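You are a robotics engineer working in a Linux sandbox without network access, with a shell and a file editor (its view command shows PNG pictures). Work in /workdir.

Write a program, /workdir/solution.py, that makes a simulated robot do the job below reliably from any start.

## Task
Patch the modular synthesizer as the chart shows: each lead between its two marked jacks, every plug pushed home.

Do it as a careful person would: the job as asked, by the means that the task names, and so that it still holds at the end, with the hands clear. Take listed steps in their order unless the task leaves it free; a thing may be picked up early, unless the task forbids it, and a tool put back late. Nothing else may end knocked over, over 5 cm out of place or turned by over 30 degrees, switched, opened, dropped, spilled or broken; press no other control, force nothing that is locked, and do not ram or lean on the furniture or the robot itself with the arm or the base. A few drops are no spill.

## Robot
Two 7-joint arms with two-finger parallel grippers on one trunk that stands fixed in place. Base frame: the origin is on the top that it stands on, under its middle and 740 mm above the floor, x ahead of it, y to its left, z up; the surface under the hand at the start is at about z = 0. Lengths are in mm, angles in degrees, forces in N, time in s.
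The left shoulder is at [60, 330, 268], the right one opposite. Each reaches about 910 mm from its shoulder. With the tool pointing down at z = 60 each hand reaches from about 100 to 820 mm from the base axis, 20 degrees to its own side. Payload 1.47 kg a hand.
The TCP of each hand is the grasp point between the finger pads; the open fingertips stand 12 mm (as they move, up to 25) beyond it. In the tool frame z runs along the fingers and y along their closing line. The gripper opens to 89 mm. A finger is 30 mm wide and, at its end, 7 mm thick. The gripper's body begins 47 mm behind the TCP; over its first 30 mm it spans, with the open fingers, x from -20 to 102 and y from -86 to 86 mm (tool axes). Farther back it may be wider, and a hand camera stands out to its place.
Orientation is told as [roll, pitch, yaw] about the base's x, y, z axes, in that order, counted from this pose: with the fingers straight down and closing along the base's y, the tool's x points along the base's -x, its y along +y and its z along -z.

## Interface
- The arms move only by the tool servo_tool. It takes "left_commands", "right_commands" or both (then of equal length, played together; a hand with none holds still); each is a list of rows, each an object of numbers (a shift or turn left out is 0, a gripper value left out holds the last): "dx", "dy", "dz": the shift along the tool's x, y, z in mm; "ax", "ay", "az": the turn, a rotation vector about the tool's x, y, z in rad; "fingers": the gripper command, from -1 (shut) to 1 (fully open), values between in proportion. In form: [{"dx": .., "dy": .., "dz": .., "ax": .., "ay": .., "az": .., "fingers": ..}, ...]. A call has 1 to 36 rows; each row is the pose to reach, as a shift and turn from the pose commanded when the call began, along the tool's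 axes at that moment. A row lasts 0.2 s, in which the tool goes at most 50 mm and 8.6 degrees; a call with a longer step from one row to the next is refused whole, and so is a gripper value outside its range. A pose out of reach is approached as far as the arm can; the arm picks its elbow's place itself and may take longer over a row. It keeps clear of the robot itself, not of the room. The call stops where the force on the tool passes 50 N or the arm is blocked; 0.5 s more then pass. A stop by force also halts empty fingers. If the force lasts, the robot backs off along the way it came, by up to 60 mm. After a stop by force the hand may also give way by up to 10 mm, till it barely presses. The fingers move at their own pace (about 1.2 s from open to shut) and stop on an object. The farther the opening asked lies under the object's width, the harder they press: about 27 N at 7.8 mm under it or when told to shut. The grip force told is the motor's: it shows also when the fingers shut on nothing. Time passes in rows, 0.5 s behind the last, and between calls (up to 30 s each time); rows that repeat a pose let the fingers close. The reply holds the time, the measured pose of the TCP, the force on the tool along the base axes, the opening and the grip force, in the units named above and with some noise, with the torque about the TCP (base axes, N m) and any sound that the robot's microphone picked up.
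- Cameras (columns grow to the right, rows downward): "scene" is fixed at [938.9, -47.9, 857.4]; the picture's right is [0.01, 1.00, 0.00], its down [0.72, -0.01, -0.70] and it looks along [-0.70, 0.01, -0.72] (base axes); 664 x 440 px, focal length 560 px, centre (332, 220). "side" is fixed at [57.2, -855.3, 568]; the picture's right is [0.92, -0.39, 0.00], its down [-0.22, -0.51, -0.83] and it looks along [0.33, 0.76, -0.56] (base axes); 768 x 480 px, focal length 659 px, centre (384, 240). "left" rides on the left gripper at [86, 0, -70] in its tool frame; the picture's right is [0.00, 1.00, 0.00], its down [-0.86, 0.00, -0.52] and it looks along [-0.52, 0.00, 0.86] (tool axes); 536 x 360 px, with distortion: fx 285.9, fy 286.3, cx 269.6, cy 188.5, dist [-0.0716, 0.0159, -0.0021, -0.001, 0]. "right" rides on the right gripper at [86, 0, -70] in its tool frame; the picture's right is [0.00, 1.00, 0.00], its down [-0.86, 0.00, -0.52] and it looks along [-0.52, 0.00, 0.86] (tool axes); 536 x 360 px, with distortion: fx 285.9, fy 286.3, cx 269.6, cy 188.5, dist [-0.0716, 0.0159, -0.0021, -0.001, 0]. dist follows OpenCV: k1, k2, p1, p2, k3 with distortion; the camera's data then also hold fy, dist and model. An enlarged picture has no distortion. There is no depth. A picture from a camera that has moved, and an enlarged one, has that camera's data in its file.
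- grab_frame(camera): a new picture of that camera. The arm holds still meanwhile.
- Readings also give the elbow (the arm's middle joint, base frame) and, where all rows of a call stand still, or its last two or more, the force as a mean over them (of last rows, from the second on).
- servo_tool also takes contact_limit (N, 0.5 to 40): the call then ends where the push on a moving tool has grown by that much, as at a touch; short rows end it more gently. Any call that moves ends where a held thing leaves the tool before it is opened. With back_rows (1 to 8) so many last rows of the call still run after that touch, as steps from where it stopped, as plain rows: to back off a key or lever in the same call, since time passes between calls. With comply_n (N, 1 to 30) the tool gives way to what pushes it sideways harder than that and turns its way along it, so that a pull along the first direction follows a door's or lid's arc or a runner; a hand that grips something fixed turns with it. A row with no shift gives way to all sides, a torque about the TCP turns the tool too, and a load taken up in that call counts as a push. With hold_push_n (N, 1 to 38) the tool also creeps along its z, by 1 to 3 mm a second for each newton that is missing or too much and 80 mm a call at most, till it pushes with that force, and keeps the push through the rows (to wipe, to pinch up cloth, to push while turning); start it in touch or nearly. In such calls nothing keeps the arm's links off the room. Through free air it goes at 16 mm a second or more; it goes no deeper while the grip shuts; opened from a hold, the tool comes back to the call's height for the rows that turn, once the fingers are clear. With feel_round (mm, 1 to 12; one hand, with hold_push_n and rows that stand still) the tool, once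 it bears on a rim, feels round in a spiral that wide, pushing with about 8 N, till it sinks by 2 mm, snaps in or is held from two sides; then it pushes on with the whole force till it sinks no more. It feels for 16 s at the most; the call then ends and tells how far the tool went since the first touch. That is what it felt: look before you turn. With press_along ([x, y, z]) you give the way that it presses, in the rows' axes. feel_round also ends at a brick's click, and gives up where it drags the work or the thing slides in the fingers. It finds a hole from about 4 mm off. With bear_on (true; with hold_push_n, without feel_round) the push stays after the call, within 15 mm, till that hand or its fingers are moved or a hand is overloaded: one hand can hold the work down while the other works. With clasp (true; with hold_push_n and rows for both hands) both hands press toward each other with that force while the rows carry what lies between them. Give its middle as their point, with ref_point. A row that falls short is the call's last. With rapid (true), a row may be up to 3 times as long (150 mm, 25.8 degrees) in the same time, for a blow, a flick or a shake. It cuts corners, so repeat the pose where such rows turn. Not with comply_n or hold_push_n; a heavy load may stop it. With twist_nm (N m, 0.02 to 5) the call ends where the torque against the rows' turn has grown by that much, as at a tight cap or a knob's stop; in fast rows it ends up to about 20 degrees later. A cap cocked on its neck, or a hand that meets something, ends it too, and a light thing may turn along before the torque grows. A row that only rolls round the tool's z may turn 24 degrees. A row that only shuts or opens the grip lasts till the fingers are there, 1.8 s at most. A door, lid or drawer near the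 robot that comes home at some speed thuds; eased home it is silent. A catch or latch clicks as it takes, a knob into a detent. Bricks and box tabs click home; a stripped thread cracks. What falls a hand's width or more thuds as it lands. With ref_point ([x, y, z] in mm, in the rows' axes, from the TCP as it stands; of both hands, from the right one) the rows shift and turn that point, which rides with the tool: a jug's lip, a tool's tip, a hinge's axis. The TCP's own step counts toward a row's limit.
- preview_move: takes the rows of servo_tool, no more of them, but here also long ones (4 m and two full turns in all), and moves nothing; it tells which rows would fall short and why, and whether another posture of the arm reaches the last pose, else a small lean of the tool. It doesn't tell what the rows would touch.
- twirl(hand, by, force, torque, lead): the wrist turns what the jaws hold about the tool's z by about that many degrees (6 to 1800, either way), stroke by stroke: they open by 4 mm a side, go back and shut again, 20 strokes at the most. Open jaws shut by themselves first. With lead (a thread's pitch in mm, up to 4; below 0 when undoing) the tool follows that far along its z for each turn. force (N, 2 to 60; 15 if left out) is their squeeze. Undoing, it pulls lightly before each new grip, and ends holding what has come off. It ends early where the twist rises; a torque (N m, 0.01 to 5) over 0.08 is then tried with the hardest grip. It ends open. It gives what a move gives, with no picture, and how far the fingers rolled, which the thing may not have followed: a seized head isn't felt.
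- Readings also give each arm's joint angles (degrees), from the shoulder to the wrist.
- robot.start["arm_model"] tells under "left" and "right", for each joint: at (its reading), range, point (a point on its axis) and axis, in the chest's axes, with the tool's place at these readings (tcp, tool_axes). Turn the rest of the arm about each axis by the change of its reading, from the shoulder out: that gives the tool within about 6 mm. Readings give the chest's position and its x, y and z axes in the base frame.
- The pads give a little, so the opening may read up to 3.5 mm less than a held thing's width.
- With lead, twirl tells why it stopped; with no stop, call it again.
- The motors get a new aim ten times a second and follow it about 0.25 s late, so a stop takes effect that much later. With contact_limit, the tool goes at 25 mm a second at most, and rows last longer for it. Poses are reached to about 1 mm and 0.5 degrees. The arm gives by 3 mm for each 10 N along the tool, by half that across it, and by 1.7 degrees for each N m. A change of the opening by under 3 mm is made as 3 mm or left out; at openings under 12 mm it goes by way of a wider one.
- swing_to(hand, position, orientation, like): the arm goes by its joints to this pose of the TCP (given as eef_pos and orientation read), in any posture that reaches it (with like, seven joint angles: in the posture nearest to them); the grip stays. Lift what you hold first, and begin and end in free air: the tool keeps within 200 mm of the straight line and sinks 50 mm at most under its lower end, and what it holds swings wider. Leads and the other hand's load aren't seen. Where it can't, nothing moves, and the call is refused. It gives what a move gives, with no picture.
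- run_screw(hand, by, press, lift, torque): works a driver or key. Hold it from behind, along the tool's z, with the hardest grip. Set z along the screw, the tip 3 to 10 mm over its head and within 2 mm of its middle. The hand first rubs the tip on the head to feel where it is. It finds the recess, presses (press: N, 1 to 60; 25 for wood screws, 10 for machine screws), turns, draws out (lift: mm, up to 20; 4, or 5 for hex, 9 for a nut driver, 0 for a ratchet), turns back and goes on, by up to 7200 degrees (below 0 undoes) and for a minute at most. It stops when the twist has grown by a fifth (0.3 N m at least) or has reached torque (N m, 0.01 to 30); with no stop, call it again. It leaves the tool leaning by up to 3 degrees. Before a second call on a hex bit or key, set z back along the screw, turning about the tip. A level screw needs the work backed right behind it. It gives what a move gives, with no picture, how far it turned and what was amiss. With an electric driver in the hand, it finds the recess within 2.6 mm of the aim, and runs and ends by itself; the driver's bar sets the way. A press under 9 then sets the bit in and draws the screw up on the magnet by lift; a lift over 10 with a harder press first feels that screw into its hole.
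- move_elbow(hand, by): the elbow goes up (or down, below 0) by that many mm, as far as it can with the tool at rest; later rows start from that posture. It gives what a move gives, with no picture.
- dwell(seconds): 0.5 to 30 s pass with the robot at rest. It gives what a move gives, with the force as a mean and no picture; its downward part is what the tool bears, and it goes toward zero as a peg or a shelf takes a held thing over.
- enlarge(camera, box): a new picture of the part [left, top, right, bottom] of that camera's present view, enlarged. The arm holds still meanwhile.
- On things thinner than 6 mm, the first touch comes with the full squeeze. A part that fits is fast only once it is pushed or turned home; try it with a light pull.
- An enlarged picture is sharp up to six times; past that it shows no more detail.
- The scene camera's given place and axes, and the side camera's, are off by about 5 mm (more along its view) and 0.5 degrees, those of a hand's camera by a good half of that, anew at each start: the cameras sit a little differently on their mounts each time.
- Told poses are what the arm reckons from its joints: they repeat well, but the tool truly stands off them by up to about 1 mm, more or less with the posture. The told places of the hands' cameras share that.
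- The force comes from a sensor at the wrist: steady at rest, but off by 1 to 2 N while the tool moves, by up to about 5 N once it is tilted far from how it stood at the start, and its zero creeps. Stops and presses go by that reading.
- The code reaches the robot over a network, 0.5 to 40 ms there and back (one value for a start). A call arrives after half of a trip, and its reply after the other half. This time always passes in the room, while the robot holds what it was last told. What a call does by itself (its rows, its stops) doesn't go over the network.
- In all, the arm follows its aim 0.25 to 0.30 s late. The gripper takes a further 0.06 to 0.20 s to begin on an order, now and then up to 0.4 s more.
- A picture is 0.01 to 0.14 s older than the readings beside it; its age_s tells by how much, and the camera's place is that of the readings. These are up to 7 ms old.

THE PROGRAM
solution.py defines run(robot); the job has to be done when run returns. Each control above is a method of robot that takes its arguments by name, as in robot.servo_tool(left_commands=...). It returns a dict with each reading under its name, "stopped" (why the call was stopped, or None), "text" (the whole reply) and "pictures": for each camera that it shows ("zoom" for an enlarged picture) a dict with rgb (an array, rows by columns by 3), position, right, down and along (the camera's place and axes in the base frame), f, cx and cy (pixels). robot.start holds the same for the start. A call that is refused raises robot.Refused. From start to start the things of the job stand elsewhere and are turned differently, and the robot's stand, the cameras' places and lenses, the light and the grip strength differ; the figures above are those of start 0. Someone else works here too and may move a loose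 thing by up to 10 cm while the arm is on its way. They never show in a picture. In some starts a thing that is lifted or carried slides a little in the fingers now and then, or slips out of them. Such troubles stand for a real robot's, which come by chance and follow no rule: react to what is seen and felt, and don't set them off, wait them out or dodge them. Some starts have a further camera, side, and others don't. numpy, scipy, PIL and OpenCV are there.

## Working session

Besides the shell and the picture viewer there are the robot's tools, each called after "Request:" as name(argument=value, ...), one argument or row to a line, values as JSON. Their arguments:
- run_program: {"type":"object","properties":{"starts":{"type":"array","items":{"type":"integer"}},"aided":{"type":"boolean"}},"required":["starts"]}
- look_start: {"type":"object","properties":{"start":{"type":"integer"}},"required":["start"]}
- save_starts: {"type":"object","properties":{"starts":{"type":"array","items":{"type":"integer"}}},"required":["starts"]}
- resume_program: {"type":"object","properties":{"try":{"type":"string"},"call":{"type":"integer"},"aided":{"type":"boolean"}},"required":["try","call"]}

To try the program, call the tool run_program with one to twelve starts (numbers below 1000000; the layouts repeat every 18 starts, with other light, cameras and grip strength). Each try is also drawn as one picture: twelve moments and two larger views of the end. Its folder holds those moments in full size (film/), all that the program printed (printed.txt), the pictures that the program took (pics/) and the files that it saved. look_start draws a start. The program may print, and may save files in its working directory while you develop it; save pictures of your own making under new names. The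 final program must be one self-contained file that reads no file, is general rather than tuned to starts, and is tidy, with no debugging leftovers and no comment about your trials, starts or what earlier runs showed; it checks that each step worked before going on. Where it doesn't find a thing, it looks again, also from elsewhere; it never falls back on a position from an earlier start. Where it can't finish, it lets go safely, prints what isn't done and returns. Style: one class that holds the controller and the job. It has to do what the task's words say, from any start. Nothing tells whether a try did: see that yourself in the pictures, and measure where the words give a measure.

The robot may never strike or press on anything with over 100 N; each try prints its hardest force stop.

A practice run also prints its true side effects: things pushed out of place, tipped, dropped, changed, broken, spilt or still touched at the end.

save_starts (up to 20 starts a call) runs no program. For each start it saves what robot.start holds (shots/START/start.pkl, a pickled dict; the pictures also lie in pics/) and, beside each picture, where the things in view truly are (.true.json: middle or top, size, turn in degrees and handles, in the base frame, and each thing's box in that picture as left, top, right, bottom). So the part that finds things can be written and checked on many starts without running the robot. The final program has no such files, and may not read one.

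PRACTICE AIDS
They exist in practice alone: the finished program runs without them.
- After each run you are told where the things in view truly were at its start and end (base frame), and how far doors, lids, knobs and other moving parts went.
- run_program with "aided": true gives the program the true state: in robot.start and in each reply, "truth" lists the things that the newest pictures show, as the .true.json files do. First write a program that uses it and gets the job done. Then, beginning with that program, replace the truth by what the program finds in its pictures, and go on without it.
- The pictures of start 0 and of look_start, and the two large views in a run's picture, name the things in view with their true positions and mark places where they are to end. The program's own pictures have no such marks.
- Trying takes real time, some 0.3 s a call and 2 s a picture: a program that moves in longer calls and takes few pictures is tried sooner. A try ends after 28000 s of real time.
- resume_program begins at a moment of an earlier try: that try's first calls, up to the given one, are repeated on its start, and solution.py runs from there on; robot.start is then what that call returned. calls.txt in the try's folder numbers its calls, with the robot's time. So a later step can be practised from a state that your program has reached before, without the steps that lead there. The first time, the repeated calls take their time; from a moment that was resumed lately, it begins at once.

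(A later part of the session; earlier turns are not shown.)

Request:
run_program(
  starts=[0,1,3,8,11,14],
  aided=true,
)

```text
start 0: the program ran to its end; ended at 1088 s after 809 calls; force stops 0; side effects: none; picture: runs/011_start0/film.png
truly, at the start (base frame, mm): red patch lead middle [240.0, 235.0, 4.0]; red patch plug middle [104.0, 198.0, 8.0], turned -65.0 degrees; red patch plug middle [124.0, 154.0, 8.0], turned -65.0 degrees; blue patch lead middle [389.0, 327.0, 4.0]; blue patch plug middle [266.0, 396.0, 8.0], turned -110.0 degrees; blue patch plug middle [250.0, 351.0, 8.0], turned -110.0 degrees; yellow patch lead middle [447.0, -439.0, 4.0]; yellow patch plug middle [320.0, -377.0, 8.0], turned -106.0 degrees; yellow patch plug middle [307.0, -423.0, 8.0], turned -106.0 degrees; green patch lead middle [305.0, -319.0, 4.0]; green patch plug middle [170.0, -276.0, 8.0], turned -98.0 degrees; green patch plug middle [163.0, -324.0, 8.0], turned -98.0 degrees; modular rate knob middle [362.0, 128.0, 62.0], turned to 135.0 degrees (shut 0.0, open 270.0); modular pitch knob middle [362.0, 64.0, 62.0], turned to 135.0 degrees (shut 0.0, open 270.0); modular volume knob middle [362.0, -188.0, 62.0], turned to 135.0 degrees (shut 0.0, open 270.0); modular tone knob middle [362.0, -20.0, 62.0], turned to 135.0 degrees (shut 0.0, open 270.0)
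truly, at the end (base frame, mm): red patch lead middle [288.0, 12.0, 143.0]; red patch plug middle [288.0, 64.0, 60.0], turned -43.0 degrees; red patch plug middle [243.0, 6.0, 60.0], turned -155.0 degrees; blue patch lead middle [269.0, 53.0, 111.0]; blue patch plug middle [288.0, 128.0, 60.0], turned -3.0 degrees; blue patch plug middle [288.0, -20.0, 60.0], turned -61.0 degrees; yellow patch lead middle [236.0, -97.0, 184.0]; yellow patch plug middle [243.0, -162.0, 60.0], turned -157.0 degrees; yellow patch plug middle [243.0, -46.0, 60.0], turned 63.0 degrees; green patch lead middle [320.0, -158.0, 190.0]; green patch plug middle [288.0, -104.0, 60.0], turned -9.0 degrees; green patch plug middle [288.0, -188.0, 60.0], turned -158.0 degrees; modular volume knob middle [362.0, -188.0, 62.0], turned to 135.0 degrees (shut 0.0, open 270.0)
truly, parts that move: modular rate knob turns from 0 (shut) to 270 (open) degrees: 135 at the start, 135 to 135 on the way, 135 at the end; modular pitch knob turns from 0 (shut) to 270 (open) degrees: 135 at the start, 135 to 135 on the way, 135 at the end; modular volume knob turns from 0 (shut) to 270 (open) degrees: 135 at the start, 135 to 135 on the way, 135 at the end; modular tone knob turns from 0 (shut) to 270 (open) degrees: 135 at the start, 135 to 135 on the way, 135 at the end; modular decay knob turns from 0 (shut) to 270 (open) degrees: 135 at the start, 135 to 135 on the way, 135 at the end
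8 approach failed b(140 386 8) az102 el0 s0.98@98; approach failed b(140 386 8) az102 el0 s0.98@119; approach failed b(140 386 8) az102 el0 s0.97@140; approach failed b(140 386 8) az102 el0 s0.98@160; approach failed b(139 386 8) az103 el0 s0.98@258; approach failed b(140 385 8) az102 el0 s0.97@284; approach failed b(140 386 8) az102 el0 s0.98@311; carry failed@424; lay red@425; lay green@715

start 1: the program ran to its end; ended at 1011 s after 749 calls; force stops 0; side effects: none; picture: runs/011_start1/film.png
truly, at the start (base frame, mm): red patch lead middle [298.0, 259.0, 4.0]; red patch plug middle [161.0, 283.0, 8.0], turned -94.0 degrees; red patch plug middle [157.0, 235.0, 8.0], turned -94.0 degrees; blue patch lead middle [514.0, 434.0, 4.0]; blue patch plug middle [375.0, 409.0, 8.0], turned -70.0 degrees; blue patch plug middle [391.0, 364.0, 8.0], turned -70.0 degrees; yellow patch lead middle [304.0, -383.0, 4.0]; yellow patch plug middle [179.0, -317.0, 8.0], turned -108.0 degrees; yellow patch plug middle [164.0, -363.0, 8.0], turned -108.0 degrees; green patch lead middle [276.0, -226.0, 4.0]; green patch plug middle [137.0, -197.0, 8.0], turned -75.0 degrees; green patch plug middle [149.0, -243.0, 8.0], turned -75.0 degrees; modular rate knob middle [412.0, 178.0, 62.0], turned to 135.0 degrees (shut 0.0, open 270.0); modular pitch knob middle [412.0, 114.0, 62.0], turned to 135.0 degrees (shut 0.0, open 270.0); modular tone knob middle [412.0, 30.0, 62.0], turned to 135.0 degrees (shut 0.0, open 270.0); modular volume knob middle [412.0, -138.0, 62.0], turned to 135.0 degrees (shut 0.0, open 270.0)
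truly, at the end (base frame, mm): red patch lead middle [404.0, 178.0, 136.0]; red patch plug middle [338.0, 114.0, 60.0], turned 78.0 degrees; red patch plug middle [320.0, 251.0, 18.0], turned 49.0 degrees; blue patch lead middle [291.0, 138.0, 132.0]; blue patch plug middle [338.0, 30.0, 60.0], turned -52.0 degrees; blue patch plug middle [338.0, 178.0, 60.0], turned -7.0 degrees; yellow patch lead middle [287.0, -20.0, 105.0]; yellow patch plug middle [293.0, -112.0, 60.0], turned -146.0 degrees; yellow patch plug middle [293.0, 4.0, 60.0], turned -108.0 degrees; green patch lead middle [339.0, -98.0, 189.0]; green patch plug middle [338.0, -138.0, 60.0], turned -125.0 degrees; green patch plug middle [338.0, -54.0, 60.0], turned -74.0 degrees; modular rate knob middle [412.0, 178.0, 62.0], turned to 135.0 degrees (shut 0.0, open 270.0)
truly, parts that move: modular rate knob turns from 0 (shut) to 270 (open) degrees: 135 at the start, 135 to 135 on the way, 135 at the end; modular pitch knob turns from 0 (shut) to 270 (open) degrees: 135 at the start, 135 to 135 on the way, 135 at the end; modular tone knob turns from 0 (shut) to 270 (open) degrees: 135 at the start, 135 to 135 on the way, 135 at the end; modular volume knob turns from 0 (shut) to 270 (open) degrees: 135 at the start, 135 to 135 on the way, 135 at the end; modular decay knob turns from 0 (shut) to 270 (open) degrees: 135 at the start, 135 to 135 on the way, 135 at the end
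Not done: ['FILTER IN']
7 take failed r(289 261 1) az161 el-27 s1.00@198; take failed r(289 261 -0) az160 el-24 s1.00@219; take failed r(289 262 1) az161 el-26 s1.00@240; take failed r(289 261 1) az161 el-27 s1.00@263; e2; take failed r(290 260 -0) az162 el-28 s1.00@504; take failed r(289 261 0) az161 el-27 s1.00@530; take failed r(290 261 -0) az161 el-27 s1.00@556; take failed r(289 261 0) az161 el-26 s1.00@582; take failed r(289 262 1) az161 el-26 s1.00@637; take failed r(289 261 1) az161 el-26 s1.00@664; take failed r(289 261 -1) az160 el-25 s1.00@691; take failed r(289 261 1) az161 el-26 s1.00@721

start 3: the program ran to its end; ended at 1295 s after 922 calls; force stops 0; side effects: none; picture: runs/011_start3/film.png
truly, at the start (base frame, mm): red patch lead middle [468.0, 237.0, 4.0]; red patch plug middle [327.0, 218.0, 8.0], turned -73.0 degrees; red patch plug middle [342.0, 172.0, 8.0], turned -73.0 degrees; blue patch lead middle [382.0, 246.0, 10.0]; blue patch plug middle [264.0, 321.0, 8.0], turned -113.0 degrees; blue patch plug middle [245.0, 277.0, 8.0], turned -113.0 degrees; yellow patch lead middle [410.0, -491.0, 4.0]; yellow patch plug middle [278.0, -439.0, 8.0], turned -101.0 degrees; yellow patch plug middle [268.0, -486.0, 8.0], turned -101.0 degrees; green patch lead middle [335.0, -380.0, 4.0]; green patch plug middle [198.0, -347.0, 8.0], turned -93.0 degrees; green patch plug middle [195.0, -395.0, 8.0], turned -93.0 degrees; modular rate knob middle [412.0, 78.0, 62.0], turned to 135.0 degrees (shut 0.0, open 270.0); modular pitch knob middle [412.0, 14.0, 62.0], turned to 135.0 degrees (shut 0.0, open 270.0); modular volume knob middle [412.0, -238.0, 62.0], turned to 135.0 degrees (shut 0.0, open 270.0); modular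 decay knob middle [412.0, -154.0, 62.0], turned to 135.0 degrees (shut 0.0, open 270.0)
truly, at the end (base frame, mm): red patch lead middle [329.0, -75.0, 98.0]; red patch plug middle [338.0, 14.0, 60.0], turned -57.0 degrees; red patch plug middle [293.0, -44.0, 60.0], turned -146.0 degrees; blue patch lead middle [253.0, 171.0, 52.0]; blue patch plug middle [338.0, 78.0, 60.0], turned -4.0 degrees; blue patch plug middle [147.0, 352.0, 8.0], turned -57.0 degrees; yellow patch lead middle [254.0, -164.0, 179.0]; yellow patch plug middle [293.0, -96.0, 60.0], turned -177.0 degrees; yellow patch plug middle [293.0, -212.0, 60.0], turned -154.0 degrees; green patch lead middle [388.0, -185.0, 104.0]; green patch plug middle [338.0, -154.0, 60.0], turned 103.0 degrees; green patch plug middle [338.0, -238.0, 60.0], turned 38.0 degrees; modular volume knob middle [412.0, -238.0, 62.0], turned to 135.0 degrees (shut 0.0, open 270.0)
truly, parts that move: modular rate knob turns from 0 (shut) to 270 (open) degrees: 135 at the start, 135 to 135 on the way, 135 at the end; modular pitch knob turns from 0 (shut) to 270 (open) degrees: 135 at the start, 135 to 135 on the way, 135 at the end; modular volume knob turns from 0 (shut) to 270 (open) degrees: 135 at the start, 135 to 135 on the way, 135 at the end; modular decay knob turns from 0 (shut) to 270 (open) degrees: 135 at the start, 135 to 135 on the way, 135 at the end; modular tone knob turns from 0 (shut) to 270 (open) degrees: 135 at the start, 135 to 135 on the way, 135 at the end
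Not done: ['FILTER CUTOFF']
7 approach failed b(124 382 7) az125 el0 s0.98@98; approach failed b(125 381 7) az125 el0 s0.97@118; take failed b(127 382 7) az124 el-1 s1.00@139; approach failed b(125 381 7) az125 el0 s0.98@159; take failed y(184 -469 9) az266 el-0 s1.00@322; take failed y(184 -469 9) az266 el-0 s1.00@342; take failed y(184 -469 9) az266 el-0 s1.00@362; lay yellow@386; approach failed b(126 381 7) az124 el0 s0.96@491; approach failed b(125 381 7) az125 el0 s0.96@517; approach failed b(126 382 7) az124 el0 s0.95@595; approach failed b(125 382 7) az125 el0 s0.95@674; approach failed b(125 382 7) az125 el0 s0.96@700; approach failed b(125 381 7) az125 el0 s0.97@727; approach failed b(126 381 7) az124 el0 s0.97@753; take failed b(127 382 6) az124 el-1 s1.00@810; approach failed b(125 381 7) az125 el0 s0.97@838; approach failed b(125 381 7) az125 el0 s0.96@866; approach failed b(125 381 7) az125 el0 s0.96@893

start 8: the program ran to its end; ended at 579 s after 459 calls; force stops 0; side effects: none; picture: runs/011_start8/film.png
truly, at the start (base frame, mm): red patch lead middle [416.0, 377.0, 4.0]; red patch plug middle [276.0, 363.0, 8.0], turned -74.0 degrees; red patch plug middle [289.0, 317.0, 8.0], turned -74.0 degrees; blue patch lead middle [476.0, 516.0, 4.0]; blue patch plug middle [340.0, 480.0, 8.0], turned -66.0 degrees; blue patch plug middle [360.0, 436.0, 8.0], turned -66.0 degrees; yellow patch lead middle [307.0, -276.0, 4.0]; yellow patch plug middle [172.0, -234.0, 8.0], turned -97.0 degrees; yellow patch plug middle [166.0, -282.0, 8.0], turned -97.0 degrees; green patch lead middle [466.0, -293.0, 4.0]; green patch plug middle [342.0, -224.0, 8.0], turned -109.0 degrees; green patch plug middle [326.0, -270.0, 8.0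], turned -109.0 degrees; modular rate knob middle [412.0, 228.0, 62.0], turned to 135.0 degrees (shut 0.0, open 270.0); modular pitch knob middle [412.0, 164.0, 62.0], turned to 135.0 degrees (shut 0.0, open 270.0); modular volume knob middle [412.0, -88.0, 62.0], turned to 135.0 degrees (shut 0.0, open 270.0); modular decay knob middle [412.0, -4.0, 62.0], turned to 135.0 degrees (shut 0.0, open 270.0)
truly, at the end (base frame, mm): red patch lead middle [297.0, 93.0, 86.0]; red patch plug middle [338.0, 164.0, 60.0], turned -80.0 degrees; red patch plug middle [293.0, 106.0, 60.0], turned 82.0 degrees; blue patch lead middle [383.0, 167.0, 153.0]; blue patch plug middle [338.0, 80.0, 60.0], turned -52.0 degrees; blue patch plug middle [338.0, 228.0, 60.0], turned -9.0 degrees; yellow patch lead middle [305.0, -10.0, 183.0]; yellow patch plug middle [293.0, -62.0, 60.0], turned -135.0 degrees; yellow patch plug middle [293.0, 54.0, 60.0], turned 3.0 degrees; green patch lead middle [357.0, -47.0, 199.0]; green patch plug middle [338.0, -4.0, 63.0], turned -70.0 degrees; green patch plug middle [338.0, -88.0, 60.0], turned -146.0 degrees; modular rate knob middle [412.0, 228.0, 62.0], turned to 135.0 degrees (shut 0.0, open 270.0); drum hoop middle [560.0, -575.0, 15.0], turned 90.0 degrees; modular pitch knob middle [412.0, 164.0, 62.0], turned to 135.0 degrees (shut 0.0, open 270.0)
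truly, parts that move: modular rate knob turns from 0 (shut) to 270 (open) degrees: 135 at the start, 135 to 135 on the way, 135 at the end; modular pitch knob turns from 0 (shut) to 270 (open) degrees: 135 at the start, 135 to 135 on the way, 135 at the end; modular volume knob turns from 0 (shut) to 270 (open) degrees: 135 at the start, 135 to 135 on the way, 135 at the end; modular decay knob turns from 0 (shut) to 270 (open) degrees: 135 at the start, 135 to 135 on the way, 135 at the end; modular tone knob turns from 0 (shut) to 270 (open) degrees: 135 at the start, 135 to 135 on the way, 135 at the end
8 e2; e2

start 11: the program ran to its end; ended at 1408 s after 997 calls; force stops 0; side effects: none; picture: runs/011_start11/film.png
truly, at the start (base frame, mm): red patch lead middle [245.0, 133.0, 28.0]; red patch plug middle [187.0, 249.0, 8.0], turned -117.0 degrees; red patch plug middle [171.0, 205.0, 8.0], turned -110.0 degrees; blue patch lead middle [356.0, 342.0, 4.0]; blue patch plug middle [231.0, 407.0, 8.0], turned -108.0 degrees; blue patch plug middle [216.0, 362.0, 8.0], turned -108.0 degrees; yellow patch lead middle [397.0, -329.0, 4.0]; yellow patch plug middle [256.0, -332.0, 8.0], turned -79.0 degrees; yellow patch plug middle [265.0, -379.0, 8.0], turned -79.0 degrees; green patch lead middle [240.0, -152.0, 4.0]; green patch plug middle [154.0, -98.0, 8.0], turned -57.0 degrees; green patch plug middle [180.0, -138.0, 8.0], turned -57.0 degrees; modular volume knob middle [412.0, -88.0, 62.0], turned to 135.0 degrees (shut 0.0, open 270.0); modular decay knob middle [412.0, -4.0, 62.0], turned to 135.0 degrees (shut 0.0, open 270.0); modular rate knob middle [412.0, 228.0, 62.0], turned to 135.0 degrees (shut 0.0, open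 270.0); modular pitch knob middle [412.0, 164.0, 62.0], turned to 135.0 degrees (shut 0.0, open 270.0)
truly, at the end (base frame, mm): red patch lead middle [356.0, 125.0, 164.0]; red patch plug middle [293.0, 106.0, 60.0], turned -135.0 degrees; red patch plug middle [338.0, 164.0, 60.0], turned -24.0 degrees; blue patch lead middle [290.0, 273.0, 68.0]; blue patch plug middle [338.0, 228.0, 60.0], turned 7.0 degrees; blue patch plug middle [143.0, 356.0, 8.0], turned 67.0 degrees; yellow patch lead middle [358.0, -26.0, 141.0]; yellow patch plug middle [293.0, 54.0, 60.0], turned -156.0 degrees; yellow patch plug middle [293.0, -62.0, 60.0], turned -104.0 degrees; green patch lead middle [281.0, -61.0, 94.0]; green patch plug middle [338.0, -88.0, 60.0], turned -123.0 degrees; green patch plug middle [338.0, -4.0, 60.0], turned -153.0 degrees; modular rate knob middle [412.0, 228.0, 62.0], turned to 135.0 degrees (shut 0.0, open 270.0); drum hoop middle [560.0, -575.0, 15.0], turned 90.0 degrees; modular pitch knob middle [412.0, 164.0, 62.0], turned to 135.0 degrees (shut 0.0, open 270.0)
truly, parts that move: modular volume knob turns from 0 (shut) to 270 (open) degrees: 135 at the start, 135 to 135 on the way, 135 at the end; modular decay knob turns from 0 (shut) to 270 (open) degrees: 135 at the start, 135 to 135 on the way, 135 at the end; modular rate knob turns from 0 (shut) to 270 (open) degrees: 135 at the start, 135 to 135 on the way, 135 at the end; modular pitch knob turns from 0 (shut) to 270 (open) degrees: 135 at the start, 135 to 135 on the way, 135 at the end; modular tone knob turns from 0 (shut) to 270 (open) degrees: 135 at the start, 135 to 135 on the way, 135 at the end
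Not done: ['FILTER CUTOFF']
7 take failed b(110 371 3) az157 el-6 s1.00@101; take failed b(110 371 3) az157 el-6 s1.00@124; take failed b(109 371 3) az157 el-6 s1.00@144; take failed b(110 371 3) az157 el-6 s1.00@167; enter failed FILTER OUT@346; lay yellow@347; enter failed FILTER OUT@392; lay yellow@393; carry failed@454; lay yellow@455; enter failed FILTER OUT@497; lay yellow@498; take failed b(110 371 3) az157 el-6 s1.00@539; take failed b(109 371 3) az157 el-6 s1.00@565; take failed b(110 371 3) az157 el-6 s1.00@700; take failed b(110 371 3) az157 el-6 s1.00@725; take failed b(110 371 3) az157 el-6 s1.00@751; take failed b(110 371 3) az157 el-6 s1.00@779; take failed b(110 371 3) az157 el-6 s1.00@887; take failed b(110 371 3) az157 el-6 s1.00@916; take failed b(110 371 3) az157 el-6 s1.00@942; take failed b(110 371 3) az157 el-6 s1.00@968

start 14: the program ran to its end; ended at 641 s after 491 calls; force stops 0; side effects: none; picture: runs/011_start14/film.png
truly, at the start (base frame, mm): red patch lead middle [224.0, 217.0, 4.0]; red patch plug middle [82.0, 213.0, 8.0], turned -79.0 degrees; red patch plug middle [92.0, 166.0, 8.0], turned -79.0 degrees; blue patch lead middle [354.0, 289.0, 4.0]; blue patch plug middle [213.0, 282.0, 8.0], turned -77.0 degrees; blue patch plug middle [224.0, 235.0, 8.0], turned -76.0 degrees; yellow patch lead middle [287.0, -433.0, 4.0]; yellow patch plug middle [148.0, -422.0, 8.0], turned -85.0 degrees; yellow patch plug middle [148.0, -461.0, 8.0], turned -88.0 degrees; green patch lead middle [354.0, -337.0, 4.0]; green patch plug middle [211.0, -303.0, 8.0], turned -97.0 degrees; green patch plug middle [221.0, -342.0, 8.0], turned -101.0 degrees; modular volume knob middle [362.0, -188.0, 62.0], turned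 to 135.0 degrees (shut 0.0, open 270.0); modular decay knob middle [362.0, -104.0, 62.0], turned to 135.0 degrees (shut 0.0, open 270.0); patch chart middle [534.0, -55.0, 133.0], turned -91.0 degrees; modular rate knob middle [362.0, 128.0, 62.0], turned to 135.0 degrees (shut 0.0, open 270.0)
truly, at the end (base frame, mm): red patch lead middle [318.0, 7.0, 100.0]; red patch plug middle [288.0, 64.0, 60.0], turned -46.0 degrees; red patch plug middle [243.0, 6.0, 60.0], turned -7.0 degrees; blue patch lead middle [315.0, 39.0, 114.0]; blue patch plug middle [288.0, 128.0, 60.0], turned -58.0 degrees; blue patch plug middle [288.0, -20.0, 60.0], turned 108.0 degrees; yellow patch lead middle [166.0, -227.0, 46.0]; yellow patch plug middle [140.0, -414.0, 8.0], turned -4.0 degrees; yellow patch plug middle [243.0, -162.0, 60.0], turned -164.0 degrees; green patch lead middle [352.0, -245.0, 89.0]; green patch plug middle [220.0, -280.0, 9.0], turned 160.0 degrees; green patch plug middle [288.0, -188.0, 60.0], turned -121.0 degrees; modular volume knob middle [362.0, -188.0, 62.0], turned to 135.0 degrees (shut 0.0, open 270.0)
truly, parts that move: modular volume knob turns from 0 (shut) to 270 (open) degrees: 135 at the start, 135 to 135 on the way, 135 at the end; modular decay knob turns from 0 (shut) to 270 (open) degrees: 135 at the start, 135 to 135 on the way, 135 at the end; modular rate knob turns from 0 (shut) to 270 (open) degrees: 135 at the start, 135 to 135 on the way, 135 at the end; modular tone knob turns from 0 (shut) to 270 (open) degrees: 135 at the start, 135 to 135 on the way, 135 at the end; modular pitch knob turns from 0 (shut) to 270 (open) degrees: 135 at the start, 135 to 135 on the way, 135 at the end
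Not done: ['FILTER OUT', 'ENV OUT']
6 lay red@151
```

```bash
cd /workdir && cut -c1-260 runs/011_start0/trace.txt | head -150
```

```text
[c18 18s p7] cal right True [ 0.3  0.9 -3.7 -0.2 -0.1  0.1] [300.6 -41.1  53.4   0.1] [476.6 -23.9   4.8]
[c34 34s p13] cal left True [-1.6  3.1 -4.1  0.3 -0.3 -0.2] [300.3 -40.1  52.6  -0. ] [476.6 -23.9   4.8]
[c47 48s p19] SURVEY left r(92 140 8) az204 el0 s0.99; r(72 183 8) az205 el0 s0.98; b(232 407 8) az161 el0 s0.97; b(216 362 8) az161 el0 s0.97; g(126 -318 8) az171 el0 s0.99; g(133 -274 8) az174 el0 s0.85
[c47 48s p19] PLAN b(232 407 8) az161 el0 s0.97 -> LFO SINE slant 45 side [0.  0.1 1. ] J(23 8 -27 136 -9 80 157) cost 2.4 burden (0 0 0 0)
[c50 59s p20]  inspect b(232 409 8) az160 el0 s0.82
[c52 62s p21]  inspect b(232 409 8) az160 el-0 s0.84
[c53 64s p21]   touch take take (296 388 31) (-0 -0 2)
[c57 69s p22]  measure True [31.6  0.9 63.3] slant 46.0 s0.83 w 16.1 F (-0 -0 1)
[c60 74s p23]  measure True [32.6  1.4 64. ] slant 46.6 s0.82 w 16.1 F (1 0 -0)
[c60 74s p23] CARRY 264 (60 7 3 124 -23 90 -23) snag 0
[c64 79s p24] ENTER True tries 1
[c73 87s p24] PRESS True 8.9/-0 14.5/4 17.7/4 19.3/7 21.3/12 24.7/11 27.6/10 ['heard: snap'] 30.6/9
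[c77 92s p25] SEAT True ['LFO SINE -1.0']
[c91 105s p31] SURVEY left r(72 182 8) az206 el0 s0.99; r(92 138 8) az206 el0 s0.93; b(140 386 8) az102 el0 s0.98; g(128 -320 8) az173 el0 s1.00; g(133 -273 8) az173 el0 s0.85
[c91 105s p31] PLAN b(140 386 8) az102 el0 s0.98 -> FILTER CUTOFF slant 45 side [0.1 0.  1. ] J(46 -26 -1 170 -18 79 156) cost -14.9 burden (24 0 0 0)
[c94 114s p31]   REFUSED swing_to it found no way there; nothing moved
[c98 122s p31]   REFUSED swing_to it found no way there; nothing moved
[c98 122s p31]   travel failed (164 323 96) (46 -26 -1 170 -18 79 156) at (170 316 104) (20 -31 28 169 -6 77 139)
[c98 122s p31] !! approach failed b(140 386 8) az102 el0 s0.98
[c111 138s p37] SURVEY left r(70 184 8) az204 el0 s0.98; r(92 139 8) az205 el0 s0.93; b(140 386 8) az102 el0 s0.98; g(127 -321 8) az173 el0 s1.00; g(133 -270 8) az170 el0 s0.85
[c111 138s p37] PLAN b(140 386 8) az102 el0 s0.98 -> FILTER CUTOFF slant 36 side [0.1 0.  1. ] J(33 -14 18 166 -16 79 157) cost -9.1 burden (18 0 0 0)
[c114 146s p37]   REFUSED swing_to it found no way there; nothing moved
[c119 154s p37]   REFUSED swing_to it found no way there; nothing moved
[c119 154s p37]   travel failed (164 321 95) (33 -14 18 166 -16 79 157) at (170 311 104) (26 -20 24 165 -12 80 145)
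[c119 154s p37] !! approach failed b(140 386 8) az102 el0 s0.98
[c132 169s p43] SURVEY left r(71 183 8) az204 el0 s0.99; r(92 139 8) az205 el0 s0.94; b(140 386 8) az102 el0 s0.97; g(128 -322 8) az173 el0 s1.00; g(133 -274 8) az174 el0 s0.85
[c132 169s p43] PLAN b(140 386 8) az102 el0 s0.97 -> FILTER CUTOFF slant 45 side [0.1 0.  1. ] J(47 -26 -1 170 -18 79 156) cost -5.9 burden (24 0 0 0)
[c135 179s p43]   REFUSED swing_to it found no way there; nothing moved
[c140 187s p43]   REFUSED swing_to it found no way there; nothing moved
[c140 187s p43]   travel failed (164 323 96) (47 -26 -1 170 -18 79 156) at (170 313 106) (38 -29 7 169 -14 79 145)
[c140 187s p43] !! approach failed b(140 386 8) az102 el0 s0.97
[c153 202s p49] SURVEY left r(70 184 8) az204 el0 s0.98; r(92 138 8) az206 el0 s0.93; b(140 386 8) az102 el0 s0.98; g(127 -319 8) az172 el0 s1.00; g(133 -272 8) az173 el0 s0.85
[c153 202s p49] PLAN b(140 386 8) az102 el0 s0.98 -> FILTER CUTOFF slant 54 side [0.1 0.  1. ] J(109 -96 -73 167 -53 131 -155) cost -2.3 burden (24 0 0 0)
[c156 210s p49]   REFUSED swing_to it found no way there; nothing moved
[c160 218s p49]   REFUSED swing_to it found no way there; nothing moved
[c160 218s p49]   travel failed (164 325 97) (109 -96 -73 167 -53 131 -155) at (171 317 104) (100 -80 -68 166 -49 116 -165)
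[c160 218s p49] !! approach failed b(140 386 8) az102 el0 s0.98
[c165 227s p50] CHECK left ['LFO SINE 0.5']
[c180 244s p56] SURVEY right r(71 183 9) az204 el0 s0.99; r(91 140 9) az204 el0 s0.92; y(272 -415 9) az164 el0 s0.96; g(127 -321 9) az173 el0 s0.98; g(134 -272 9) az172 el0 s0.97
[c180 244s p56] PLAN g(127 -321 9) az173 el0 s0.98 -> AMP LEVEL slant 54 side [0. 0. 1.] J(44 -33 -50 162 -17 78 -157) cost 3.6 burden (0 0 0 0)
[c184 254s p57]  inspect g(128 -320 8) az172 el0 s0.75
[c186 257s p58]  inspect g(128 -320 8) az172 el-0 s0.77
[c188 260s p59]  inspect g(128 -320 8) az172 el0 s0.77
[c191 264s p60]  measure True [ 8.5 -0.4 79.5] slant 19.5 s0.78 w 15.1 F (-0 -0 -5)
[c195 269s p61]  measure True [ 6.   0.3 80.3] slant 17.5 s0.82 w 15.6 F (-0 -1 -1)
[c195 269s p61] CARRY 108 (46 -29 2 152 -17 67 -54) snag 7
[c199 274s p62] ENTER True tries 1
[c210 284s p62] PRESS True 9.0/-1 13.4/6 16.5/5 18.7/8 19.2/11 20.4/18 21.8/22 24.9/19 27.3/18 ['heard: snap'] 31.5/15
[c214 289s p63] SEAT True ['AMP LEVEL -0.5']
[c228 301s p69] SURVEY right r(71 182 9) az204 el0 s0.99; r(92 137 9) az206 el0 s0.93; g(133 -272 9) az188 el0 s0.90
[c228 301s p69] PLAN None burden (0 0 0 0)
[c231 312s p70] CHECK right ['AMP LEVEL -1.5']
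[c252 337s p79] SURVEY left r(71 184 8) az204 el0 s0.99; r(92 140 8) az205 el0 s0.93; b(139 386 8) az103 el0 s0.98; y(284 -370 8) az166 el0 s1.00; g(132 -265 8) az180 el0 s0.88
[c252 337s p79] PLAN b(139 386 8) az103 el0 s0.98 -> FILTER CUTOFF slant 36 side [0.1 0.  1. ] J(32 -14 19 165 -15 79 157) cost 2.8 burden (31 0 0 0)
[c254 345s p79]   REFUSED swing_to it found no way there; nothing moved
[c258 355s p79]   REFUSED swing_to it found no way there; nothing moved
[c258 355s p79]   travel failed (165 321 95) (32 -14 19 165 -15 79 157) at (171 304 97) (21 -16 30 163 -11 78 144)
[c258 355s p79] !! approach failed b(139 386 8) az103 el0 s0.98
[c277 379s p88] SURVEY left r(71 183 8) az204 el0 s0.99; r(92 139 8) az206 el0 s0.93; b(140 385 8) az102 el0 s0.97; y(285 -368 8) az164 el0 s1.00; g(131 -267 8) az181 el0 s0.88
[c277 379s p88] PLAN b(140 385 8) az102 el0 s0.97 -> FILTER CUTOFF slant 45 side [0.1 0.  1. ] J(46 -26 -0 170 -18 79 156) cost 6.3 burden (21 0 0 0)
[c279 387s p88]   REFUSED swing_to it found no way there; nothing moved
[c284 398s p88]   REFUSED swing_to it found no way there; nothing moved
[c284 398s p88]   travel failed (164 322 96) (46 -26 -0 170 -18 79 156) at (171 307 100) (36 -26 9 168 -13 78 143)
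[c284 398s p88] !! approach failed b(140 385 8) az102 el0 s0.97
[c303 421s p97] SURVEY left r(70 184 8) az203 el0 s0.98; r(91 139 8) az205 el0 s0.93; b(140 386 8) az102 el0 s0.98; y(285 -368 8) az163 el0 s1.00; g(132 -266 8) az181 el0 s0.87
[c303 421s p97] PLAN b(140 386 8) az102 el0 s0.98 -> FILTER CUTOFF slant 54 side [0.1 0.  1. ] J(109 -96 -73 166 -53 131 -154) cost 9.5 burden (28 0 0 0)
[c307 431s p97]   REFUSED swing_to it found no way there; nothing moved
[c311 437s p97]   REFUSED swing_to it found no way there; nothing moved
[c311 437s p97]   travel failed (164 325 97) (109 -96 -73 166 -53 131 -154) at (172 321 104) (102 -79 -67 166 -50 117 -163)
[c311 437s p97] !! approach failed b(140 386 8) az102 el0 s0.98
[c331 459s p106] SURVEY left r(71 184 8) az204 el0 s0.99; r(91 140 8) az204 el0 s0.93; b(139 386 8) az103 el0 s0.98; y(285 -370 8) az165 el0 s0.99; g(131 -268 8) az183 el0 s0.89
[c331 459s p106] PLAN r(71 184 8) az204 el0 s0.99 -> OSC RAMP slant 45 side [ 0.  -0.1  1. ] J(18 -21 1 167 26 75 -151) cost 14.1 burden (36 0 0 0)
[c334 468s p107]  inspect r(71 183 8) az205 el0 s0.83
[c336 470s p108]  inspect r(71 183 8) az205 el1 s0.85
[c337 472s p108]   touch take take (134 208 30) (-1 0 1)
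[c341 477s p109]  measure True [30.3 -0.3 63.2] slant 44.9 s0.83 w 16.1 F (-1 0 0)
[c345 483s p110]  measure True [31.5  0.6 63.3] slant 46.2 s0.87 w 16.1 F (-0 -0 -2)
[c345 483s p110] CARRY 228 (67 1 8 132 -37 79 -39) snag 0
[c349 488s p111] ENTER True tries 1
[c359 497s p111] PRESS True 9.3/-1 13.6/5 16.7/4 18.1/9 19.4/12 19.9/18 24.3/15 27.4/14 ['heard: snap'] 30.2/13
[c363 503s p112] SEAT True ['OSC RAMP -1.0']
[c383 522s p121] SURVEY left r(97 139 8) az201 el0 s0.98; b(270 209 43) az95 el-48 s0.70; y(285 -369 8) az165 el0 s1.00; g(132 -266 8) az180 el0 s0.87
[c383 522s p121] PLAN r(97 139 8) az201 el0 s0.98 -> FILTER IN slant 54 side [0. 0. 1.] J(26 -25 4 167 31 67 -150) cost -13.5 burden (0 0 0 0)
[c387 532s p122]  inspect r(100 139 4) az201 el-6 s0.86
[c389 535s p123]  inspect r(100 139 3) az201 el-7 s0.84
[c391 537s p124]  inspect r(100 139 4) az201 el-8 s0.84
[c394 541s p125]  measure True [39.2 -0.  55.8] slant 53.6 s0.85 w 16.3 F (-1 0 -0)
[c395 541s p125]   REFUSED swing_to it found no way there; nothing moved
[c400 553s p125]   REFUSED swing_to it found no way there; nothing moved
[c400 553s p125]   travel failed (228 -10 164) (85 15 1 117 -36 91 -32) at (228 -3 162) (47 19 41 117 -42 97 -27)
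[c401 553s p126]  measure True [40.7  0.5 55.1] slant 54.3 s0.89 w 16.3 F (0 0 -1)
[c404 556s p126]   REFUSED swing_to it found no way there; nothing moved
[c407 559s p126]   REFUSED swing_to it found no way there; nothing moved
[c407 559s p126]   travel failed (229 -10 164) (85 16 1 117 -36 91 -32) at (256 -8 167) (70 16 12 115 -37 92 -31)
[c408 559s p127]  measure True [40.4  0.7 55. ] slant 54.1 s0.87 w 16.3 F (0 0 -1)
[c411 562s p127]   REFUSED swing_to it found no way there; nothing moved
[c415 566s p127]   REFUSED swing_to it found no way there; nothing moved
[c415 566s p127]   travel failed (229 -10 164) (85 16 1 117 -36 91 -32) at (253 -8 169) (75 15 7 115 -35 91 -32)
[c416 566s p128]  measure True [40.8  0.7 55. ] slant 53.7 s0.86 w 16.3 F (0 0 -1)
[c419 569s p128]   REFUSED swing_to it found no way there; nothing moved
[c422 572s p128]   REFUSED swing_to it found no way there; nothing moved
[c422 572s p128]   travel failed (229 -9 164) (85 15 1 117 -36 91 -32) at (258 -12 165) (74 16 7 115 -37 90 -29)
[c423 572s p129]  measure True [40.7  0.8 54.8] slant 54.2 s0.86 w 16.3 F (0 0 -2)
[c423 572s p129] CARRY None (74 16 7 115 -37 90 -29) snag 0
[c424 572s p129] !! carry failed
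[c425 574s p129] !! lay red
[c430 585s p130]  measure True [39.2  0.2 54.8] slant 54.7 s0.75 w 16.3 F (-0 0 -1)
[c430 585s p130] CARRY 0 (35 -3 -4 151 -45 53 141) snag 0
[c432 590s p130]   touch shift let_go (374 264 30) (-0 0 -0)
[c455 617s p139] SURVEY left r(418 322 5) az47 el-14 s0.93; b(268 208 35) az92 el-51 s0.75; y(285 -370 8) az165 el0 s1.00; g(131 -267 8) az182 el0 s0.88
[c455 617s p139] PLAN r(418 322 5) az47 el-14 s0.93 -> FILTER IN slant 54 side [0.2 0.2 1. ] J(14 -20 0 162 -38 32 92) cost -14.6 burden (0 0 0 0)
[c458 628s p140]  inspect r(412 318 2) az51 el-24 s0.76
[c458 628s p140] PLAN r(412 318 2) az51 el-24 s1.00 -> FILTER IN slant 45 side [0.3 0.3 0.9] J(15 -19 -3 160 -37 34 93) cost -15.0 burden (0 0 0 0)
[c460 630s p141]  inspect r(411 318 2) az52 el-24 s0.76
[c462 632s p142]  inspect r(411 319 1) az51 el-24 s0.75
[c464 635s p143]  inspect r(411 319 2) az51 el-24 s0.77
[c467 639s p144]  measure True [32.4 -0.3 61.9] slant 45.3 s0.79 w 15.6 F (0 0 -1)
[c471 645s p145]  measure True [33.8  0.1 62. ] slant 46.1 s0.84 w 15.6 F (0 0 -1)
[c471 645s p145] CARRY 252 (74 19 3 107 -22 95 -24) snag 0
[c475 650s p146] ENTER True tries 1
[c484 658s p146] PRESS True 9.4/-1 13.8/5 16.6/5 17.8/11 20.2/13 21.9/14 26.5/10 ['heard: snap'] 29.5/10
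[c490 662s p147] SEAT True ['FILTER IN -0.5']
[c511 684s p156] SURVEY left b(259 202 23) az108 el-62 s0.64; y(286 -369 8) az164 el0 s1.00; g(131 -267 8) az182 el0 s0.87
[c511 684s p156] PLAN b(259 202 23) az108 el-62 s0.64 -> FILTER CUTOFF slant 45 side [0.6 0.8 0.3] J(13 -2 -7 142 17 71 62) cost -4.9 burden (0 0 0 0)
[c514 692s p157]  inspect b(262 203 25) az100 el-61 s0.87
[c516 695s p158]  inspect b(263 203 26) az99 el-61 s0.89
[c518 697s p159]  inspect b(263 203 26) az100 el-61 s0.87
[c521 701s p160]  measure True [32.3 -0.6 62.1] slant 46.0 s0.84 w 16.3 F (-1 0 -1)
[c525 706s p161]  measure True [33.  -0.1 61.8] slant 46.4 s0.85 w 16.3 F (-0 1 -1)
[c525 706s p161] CARRY 252 (72 26 2 97 -25 97 -29) snag 0
[c529 712s p162] ENTER True tries 1
[c541 722s p162] PRESS True 8.7/-1 12.7/8 16.4/6 17.7/12 19.3/15 20.1/20 21.6/23 21.7/26 26.6/17 29.3/18 ['heard: snap'] 32.0/20
[c545 728s p163] SEAT True ['FILTER CUTOFF -0.5']
[c568 756s p172] SURVEY left y(286 -368 8) az163 el0 s1.00; g(131 -265 8) az179 el0 s0.88
[c568 756s p172] PLAN None burden (0 0 0 0)
[c571 763s p173] CHECK left ['LFO SINE 0.5', 'OSC RAMP 1.0', 'FILTER IN 1.0', 'FILTER CUTOFF 1.0']
[c592 789s p182] SURVEY right y(284 -369 9) az164 el0 s0.98; y(272 -416 9) az165 el0 s0.96; g(132 -272 9) az187 el0 s0.87
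[c592 789s p182] PLAN y(284 -369 9) az164 el0 s0.98 -> AMP IN slant 45 side [0.  0.1 1. ] J(-54 24 48 122 -12 88 -157) cost 6.2 burden (0 0 0 0)
[c595 797s p183]  inspect y(286 -368 8) az164 el-0 s0.81
[c597 800s p184]  inspect y(285 -368 8) az164 el-0 s0.80
[c598 802s p184]   touch take take (350 -384 30) (0 -1 0)
[c602 807s p185]  measure True [31.3 -0.8 62.3] slant 44.9 s0.81 w 16.1 F (0 -1 -1)
[c608 819s p186]  measure True [31.2  0.  62.1] slant 45.5 s0.82 w 16.1 F (0 -2 -1)
[c608 819s p186] CARRY 108 (64 -8 6 141 -25 85 -28) snag 0
[c612 824s p187] ENTER True tries 1
[c621 832s p187] PRESS True 8.7/-1 14.9/4 17.1/5 18.7/9 21.0/12 24.2/12 26.3/12 ['heard: snap'] 29.7/13
[c625 838s p188] SEAT True ['AMP IN -0.5']
[c645 858s p197] SURVEY right y(273 -454 9) az234 el0 s0.95; g(131 -272 9) az187 el0 s0.87
[c645 858s p197] PLAN y(273 -454 9) az234 el0 s0.95 -> FILTER OUT slant 54 side [0. 0. 1.] J(7 -8 -2 152 -29 65 151) cost -13.1 burden (0 0 0 0)
[c648 869s p198]  inspect y(276 -453 4) az237 el-11 s0.79
```

View /workdir/runs/011_start0/film.png

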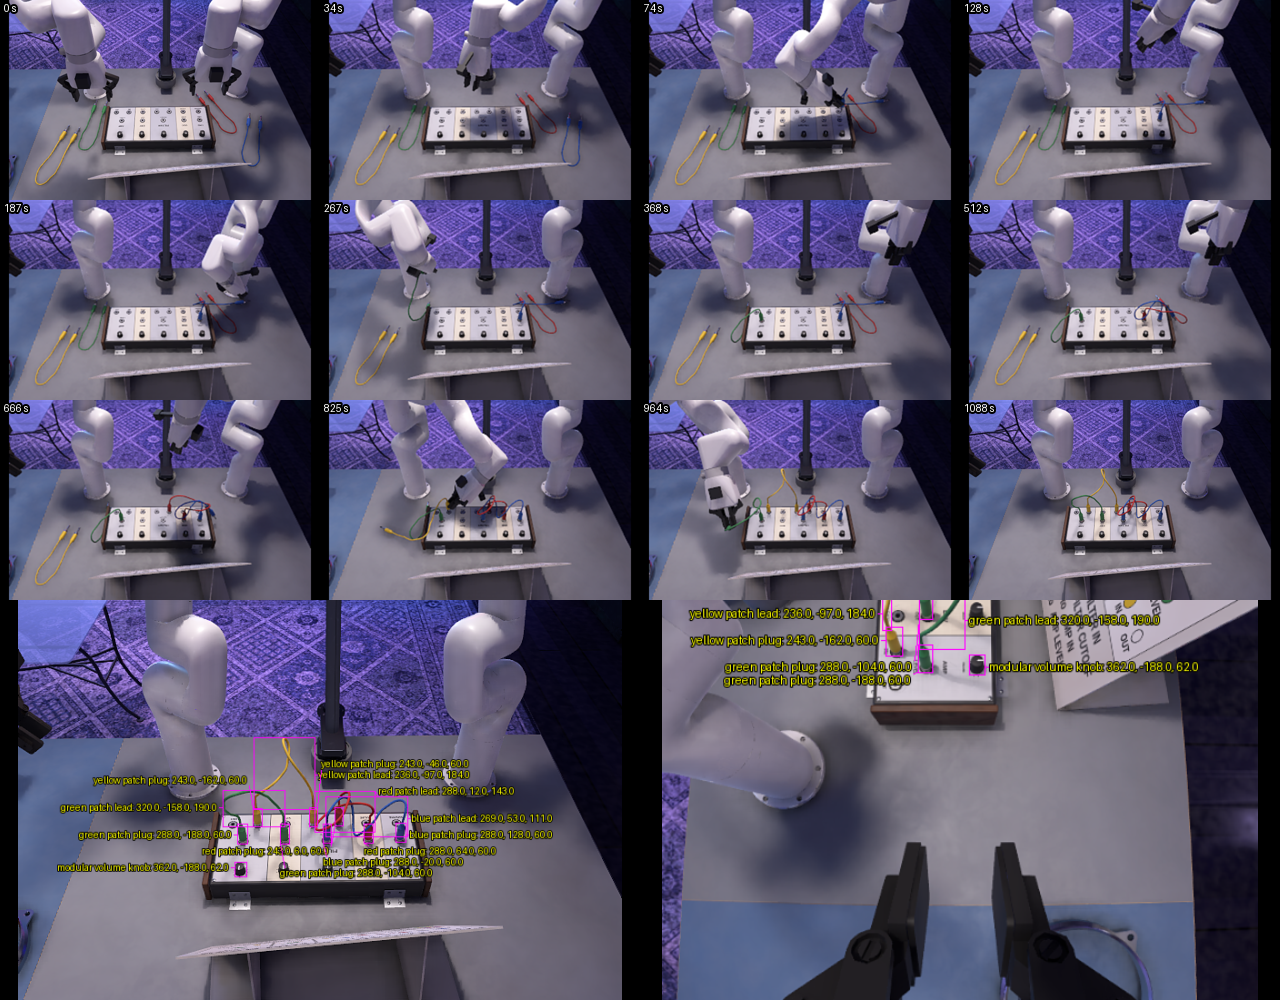

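```bash
cd /workdir && cut -c1-220 runs/011_start0/trace.txt | tail -n +151 | grep -v -e PRESS -e ENTER -e SEAT; echo; echo START1; cut -c1-220 runs/011_start1/trace.txt | sed -n 28,75p
```

```text
[c648 869s p198] PLAN y(276 -453 4) az237 el-11 s1.00 -> FILTER OUT slant 45 side [-0.1 -0.2  1. ] J(5 -14 -3 156 -31 63 146) cost -13.3 burden (0 0 0 0)
[c650 870s p199]  inspect y(276 -453 3) az237 el-12 s0.82
[c652 873s p200]  inspect y(276 -453 4) az237 el-11 s0.77
[c654 875s p201]  inspect y(276 -453 3) az237 el-12 s0.80
[c657 880s p202]  measure True [32.1  0.2 63.3] slant 46.0 s0.77 w 16.3 F (-0 -1 -1)
[c661 886s p203]  measure True [31.9  1.5 61.6] slant 46.0 s0.82 w 16.3 F (0 -1 -1)
[c661 886s p203] CARRY 312 (30 -13 -4 148 47 69 46) snag 7
[c698 925s p214] SURVEY right g(134 -269 9) az186 el0 s0.87
[c698 925s p214] PLAN g(134 -269 9) az186 el0 s0.87 -> None slant 90 side [-0.   0.1  1. ] J(90 -21 -38 161 155 -44 68) cost -1.5 burden (0 0 0 0)
[c702 936s p214]   REFUSED swing_to it found no way there; nothing moved
[c706 945s p215]  inspect g(135 -266 8) az183 el-2 s0.69
[c708 948s p216]  inspect g(135 -266 7) az183 el-3 s0.74
[c710 950s p217]  inspect g(135 -266 7) az183 el-3 s0.75
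[c712 951s p218]  inspect g(135 -266 7) az183 el-3 s0.76
[c715 956s p219]  measure True [55.9 -1.1 20.4] slant 90.3 s0.78 w 16.1 F (0 -1 -1)
[c715 956s p219] !! lay green
[c717 959s p219]   REFUSED swing_to it found no way there; nothing moved
[c721 970s p219]   REFUSED swing_to it found no way there; nothing moved
[c722 970s p219]   REFUSED swing_to it found no way there; nothing moved
[c722 970s p219]   travel failed (376 -355 79) (-1 -13 -4 159 -1 34 71) at (402 -312 108) (80 -54 -71 154 109 -33 17)
[c723 970s p220]  measure True [55.6 -0.2 21.5] slant 89.9 s0.83 w 16.1 F (-0 -1 -1)
[c724 970s p220]   REFUSED swing_to it found no way there; nothing moved
[c728 975s p220]   REFUSED swing_to it found no way there; nothing moved
[c730 977s p220]   REFUSED swing_to it found no way there; nothing moved
[c732 978s p220]   REFUSED swing_to it found no way there; nothing moved
[c734 980s p220]   REFUSED swing_to it found no way there; nothing moved
[c735 980s p220]   REFUSED swing_to it found no way there; nothing moved
[c735 980s p220]   travel failed (327 -355 80) (-1 -25 -5 168 -4 36 72) at (377 -334 71) (85 -55 -79 152 109 -40 -24)
[c736 980s p221]  measure True [55.4  0.3 22.2] slant 89.3 s0.74 w 16.1 F (-0 -1 -1)
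[c737 980s p221]   REFUSED swing_to it found no way there; nothing moved
[c740 993s p221]   REFUSED swing_to it found no way there; nothing moved
[c742 1002s p221]   REFUSED swing_to it found no way there; nothing moved
[c743 1002s p222]  measure True [55.6  0.7 22.4] slant 89.6 s0.74 w 15.6 F (-0 -1 -0)
[c743 1002s p222] CARRY 0 (102 -46 -84 146 122 -58 -44) snag 0
[c745 1007s p222]   touch shift let_go (328 -354 30) (-0 -1 0)
[c768 1033s p231] SURVEY right g(282 -388 9) az229 el0 s0.92
[c768 1033s p231] PLAN g(282 -388 9) az229 el0 s0.92 -> ENV OUT slant 54 side [ 0.1 -0.1  1. ] J(13 1 -3 141 -18 72 150) cost -12.9 burden (0 0 0 0)
[c771 1042s p232]  inspect g(285 -388 3) az232 el-8 s0.74
[c771 1042s p232] PLAN g(285 -388 3) az232 el-8 s1.00 -> ENV OUT slant 54 side [ 0.  -0.2  1. ] J(10 -8 -3 148 -17 65 143) cost -14.1 burden (0 0 0 0)
[c773 1044s p233]  inspect g(286 -388 3) az233 el-10 s0.72
[c775 1046s p234]  inspect g(285 -387 3) az231 el-10 s0.75
[c777 1049s p235]  inspect g(285 -387 3) az231 el-11 s0.73
[c780 1053s p236]  measure True [39.2 -0.1 55.8] slant 54.1 s0.83 w 15.6 F (-0 -1 -0)
[c784 1059s p237]  measure True [38.2  1.7 54.9] slant 53.8 s0.82 w 15.6 F (-0 -1 -1)
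[c784 1059s p237] CARRY 348 (22 14 -0 118 27 96 24) snag 0
[c807 1083s p240] CHECK right ['AMP LEVEL -0.5', 'AMP IN -0.5', 'FILTER OUT -1.0', 'ENV OUT -0.5']

START1
[c144 175s p46]  inspect r(125 285 6) az176 el0 s0.83
[c145 177s p46]   touch take take (189 280 29) (-1 1 3)
[c149 182s p47]  measure True [39.1 -0.2 56.4] slant 54.5 s0.82 w 15.1 F (-0 1 1)
[c158 200s p48]  measure True [39.9  1.3 56. ] slant 55.0 s0.84 w 15.6 F (-1 2 1)
[c158 200s p48] CARRY 348 (26 30 2 95 13 108 14) snag 0
[c162 205s p49] ENTER True tries 1
[c171 213s p49] PRESS True 8.5/2 14.5/6 16.5/9 17.7/15 19.5/16 23.2/16 26.8/14 ['heard: snap'] 29.2/14
[c175 219s p50] SEAT True ['OSC RAMP 1.0']
[c189 232s p56] SURVEY left r(284 265 11) az160 el-9 s0.80; g(102 -206 6) az194 el0 s0.98; g(115 -254 6) az195 el0 s0.98
[c189 232s p56] PLAN r(284 265 11) az160 el-9 s0.80 -> FILTER IN slant 54 side [0.  0.5 0.9] J(5 6 -5 134 12 75 143) cost -8.2 burden (0 0 0 0)
[c192 241s p57]  inspect r(289 261 1) az161 el-27 s0.88
[c192 241s p57] PLAN r(289 261 1) az161 el-27 s1.00 -> FILTER IN slant 45 side [-0.2  0.6  0.8] J(6 -6 -6 145 11 67 138) cost -12.6 burden (0 0 0 0)
[c194 243s p58]  inspect r(289 261 1) az161 el-27 s0.88
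[c196 245s p59]  inspect r(289 261 1) az161 el-26 s0.88
[c197 247s p59]   touch take take (339 258 52) (0 1 2)
[c198 250s p59] !! take failed r(289 261 1) az161 el-27 s1.00
[c212 268s p65] SURVEY left r(284 261 0) az164 el-19 s0.81; g(103 -207 6) az195 el0 s0.99; g(115 -254 6) az195 el0 s0.99
[c212 268s p65] PLAN r(284 261 0) az164 el-19 s0.81 -> FILTER IN slant 54 side [-0.1  0.5  0.8] J(4 -4 -6 145 15 66 140) cost -6.1 burden (0 0 0 0)
[c215 277s p66]  inspect r(289 261 -0) az160 el-24 s0.82
[c217 280s p67]  inspect r(289 261 1) az161 el-26 s0.85
[c218 281s p67]   touch take take (339 258 54) (0 2 1)
[c219 284s p67] !! take failed r(289 261 -0) az160 el-24 s1.00
[c233 301s p73] SURVEY left r(286 264 4) az160 el-20 s0.86; g(114 -253 6) az194 el0 s0.99; g(102 -207 6) az195 el0 s0.98
[c233 301s p73] PLAN r(286 264 4) az160 el-20 s0.86 -> FILTER IN slant 36 side [-0.1  0.5  0.8] J(9 9 -4 131 6 80 144) cost -4.8 burden (0 0 0 0)
[c236 311s p74]  inspect r(289 262 1) az161 el-26 s0.89
[c238 314s p75]  inspect r(289 261 1) az161 el-26 s0.89
[c239 316s p75]   touch take take (342 255 51) (0 2 -0)
[c240 319s p75] !! take failed r(289 262 1) az161 el-26 s1.00
[c254 336s p81] SURVEY left r(284 260 1) az164 el-18 s0.79; g(116 -254 6) az195 el0 s0.99; g(102 -208 6) az195 el0 s0.99
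[c254 336s p81] PLAN r(284 260 1) az164 el-18 s0.79 -> FILTER IN slant 62 side [-0.1  0.5  0.9] J(3 -10 -7 151 19 60 137) cost 2.2 burden (0 0 0 0)
[c257 345s p82]  inspect r(289 261 1) az161 el-26 s0.89
[c257 345s p82] PLAN r(289 261 1) az161 el-26 s1.00 -> FILTER IN slant 62 side [-0.2  0.6  0.8] J(2 -18 -8 158 21 55 129) cost -1.5 burden (0 0 0 0)
[c259 347s p83]  inspect r(289 261 1) az161 el-27 s0.91
[c261 350s p84]  inspect r(289 261 1) az161 el-26 s0.89
[c262 351s p84]   touch take take (336 260 52) (1 1 1)
[c263 354s p84] !! take failed r(289 261 1) az161 el-27 s1.00
[c265 356s p85] CHECK left ['LFO SINE 1.0', 'FILTER CUTOFF 0.0', 'OSC RAMP 0.5']
[c280 376s p91] SURVEY right y(130 -352 8) az163 el0 s0.98; y(146 -307 8) az162 el0 s0.98; g(115 -253 8) az195 el0 s0.99; g(102 -208 8) az196 el0 s0.99
[c280 376s p91] PLAN g(102 -208 8) az196 el0 s0.99 -> AMP LEVEL slant 54 side [-0.   0.1  1. ] J(44 -13 -1 156 11 73 -157) cost 2.2 burden (0 0 0 0)
[c283 383s p92]  inspect g(103 -206 8) az195 el1 s0.78
[c285 386s p93]  inspect g(103 -206 8) az195 el1 s0.78
[c286 388s p93]   touch take take (166 -186 31) (0 -0 1)
[c290 393s p94]  measure True [38.6  0.4 58. ] slant 53.7 s0.80 w 15.6 F (0 0 -0)
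[c294 399s p95]  measure True [38.7  0.6 58.2] slant 54.6 s0.83 w 15.6 F (0 -0 -0)
[c294 399s p95] CARRY 144 (65 -11 4 150 -54 72 -43) snag 0
[c298 403s p96]   touch shift enter (319 -124 119) (0 -0 -0)
[c300 404s p97]  measure True [39.2  0.8 57.8] slant 55.4 s0.85 w 15.6 F (0 -0 -1)
[c302 408s p97] ENTER True tries 2
```

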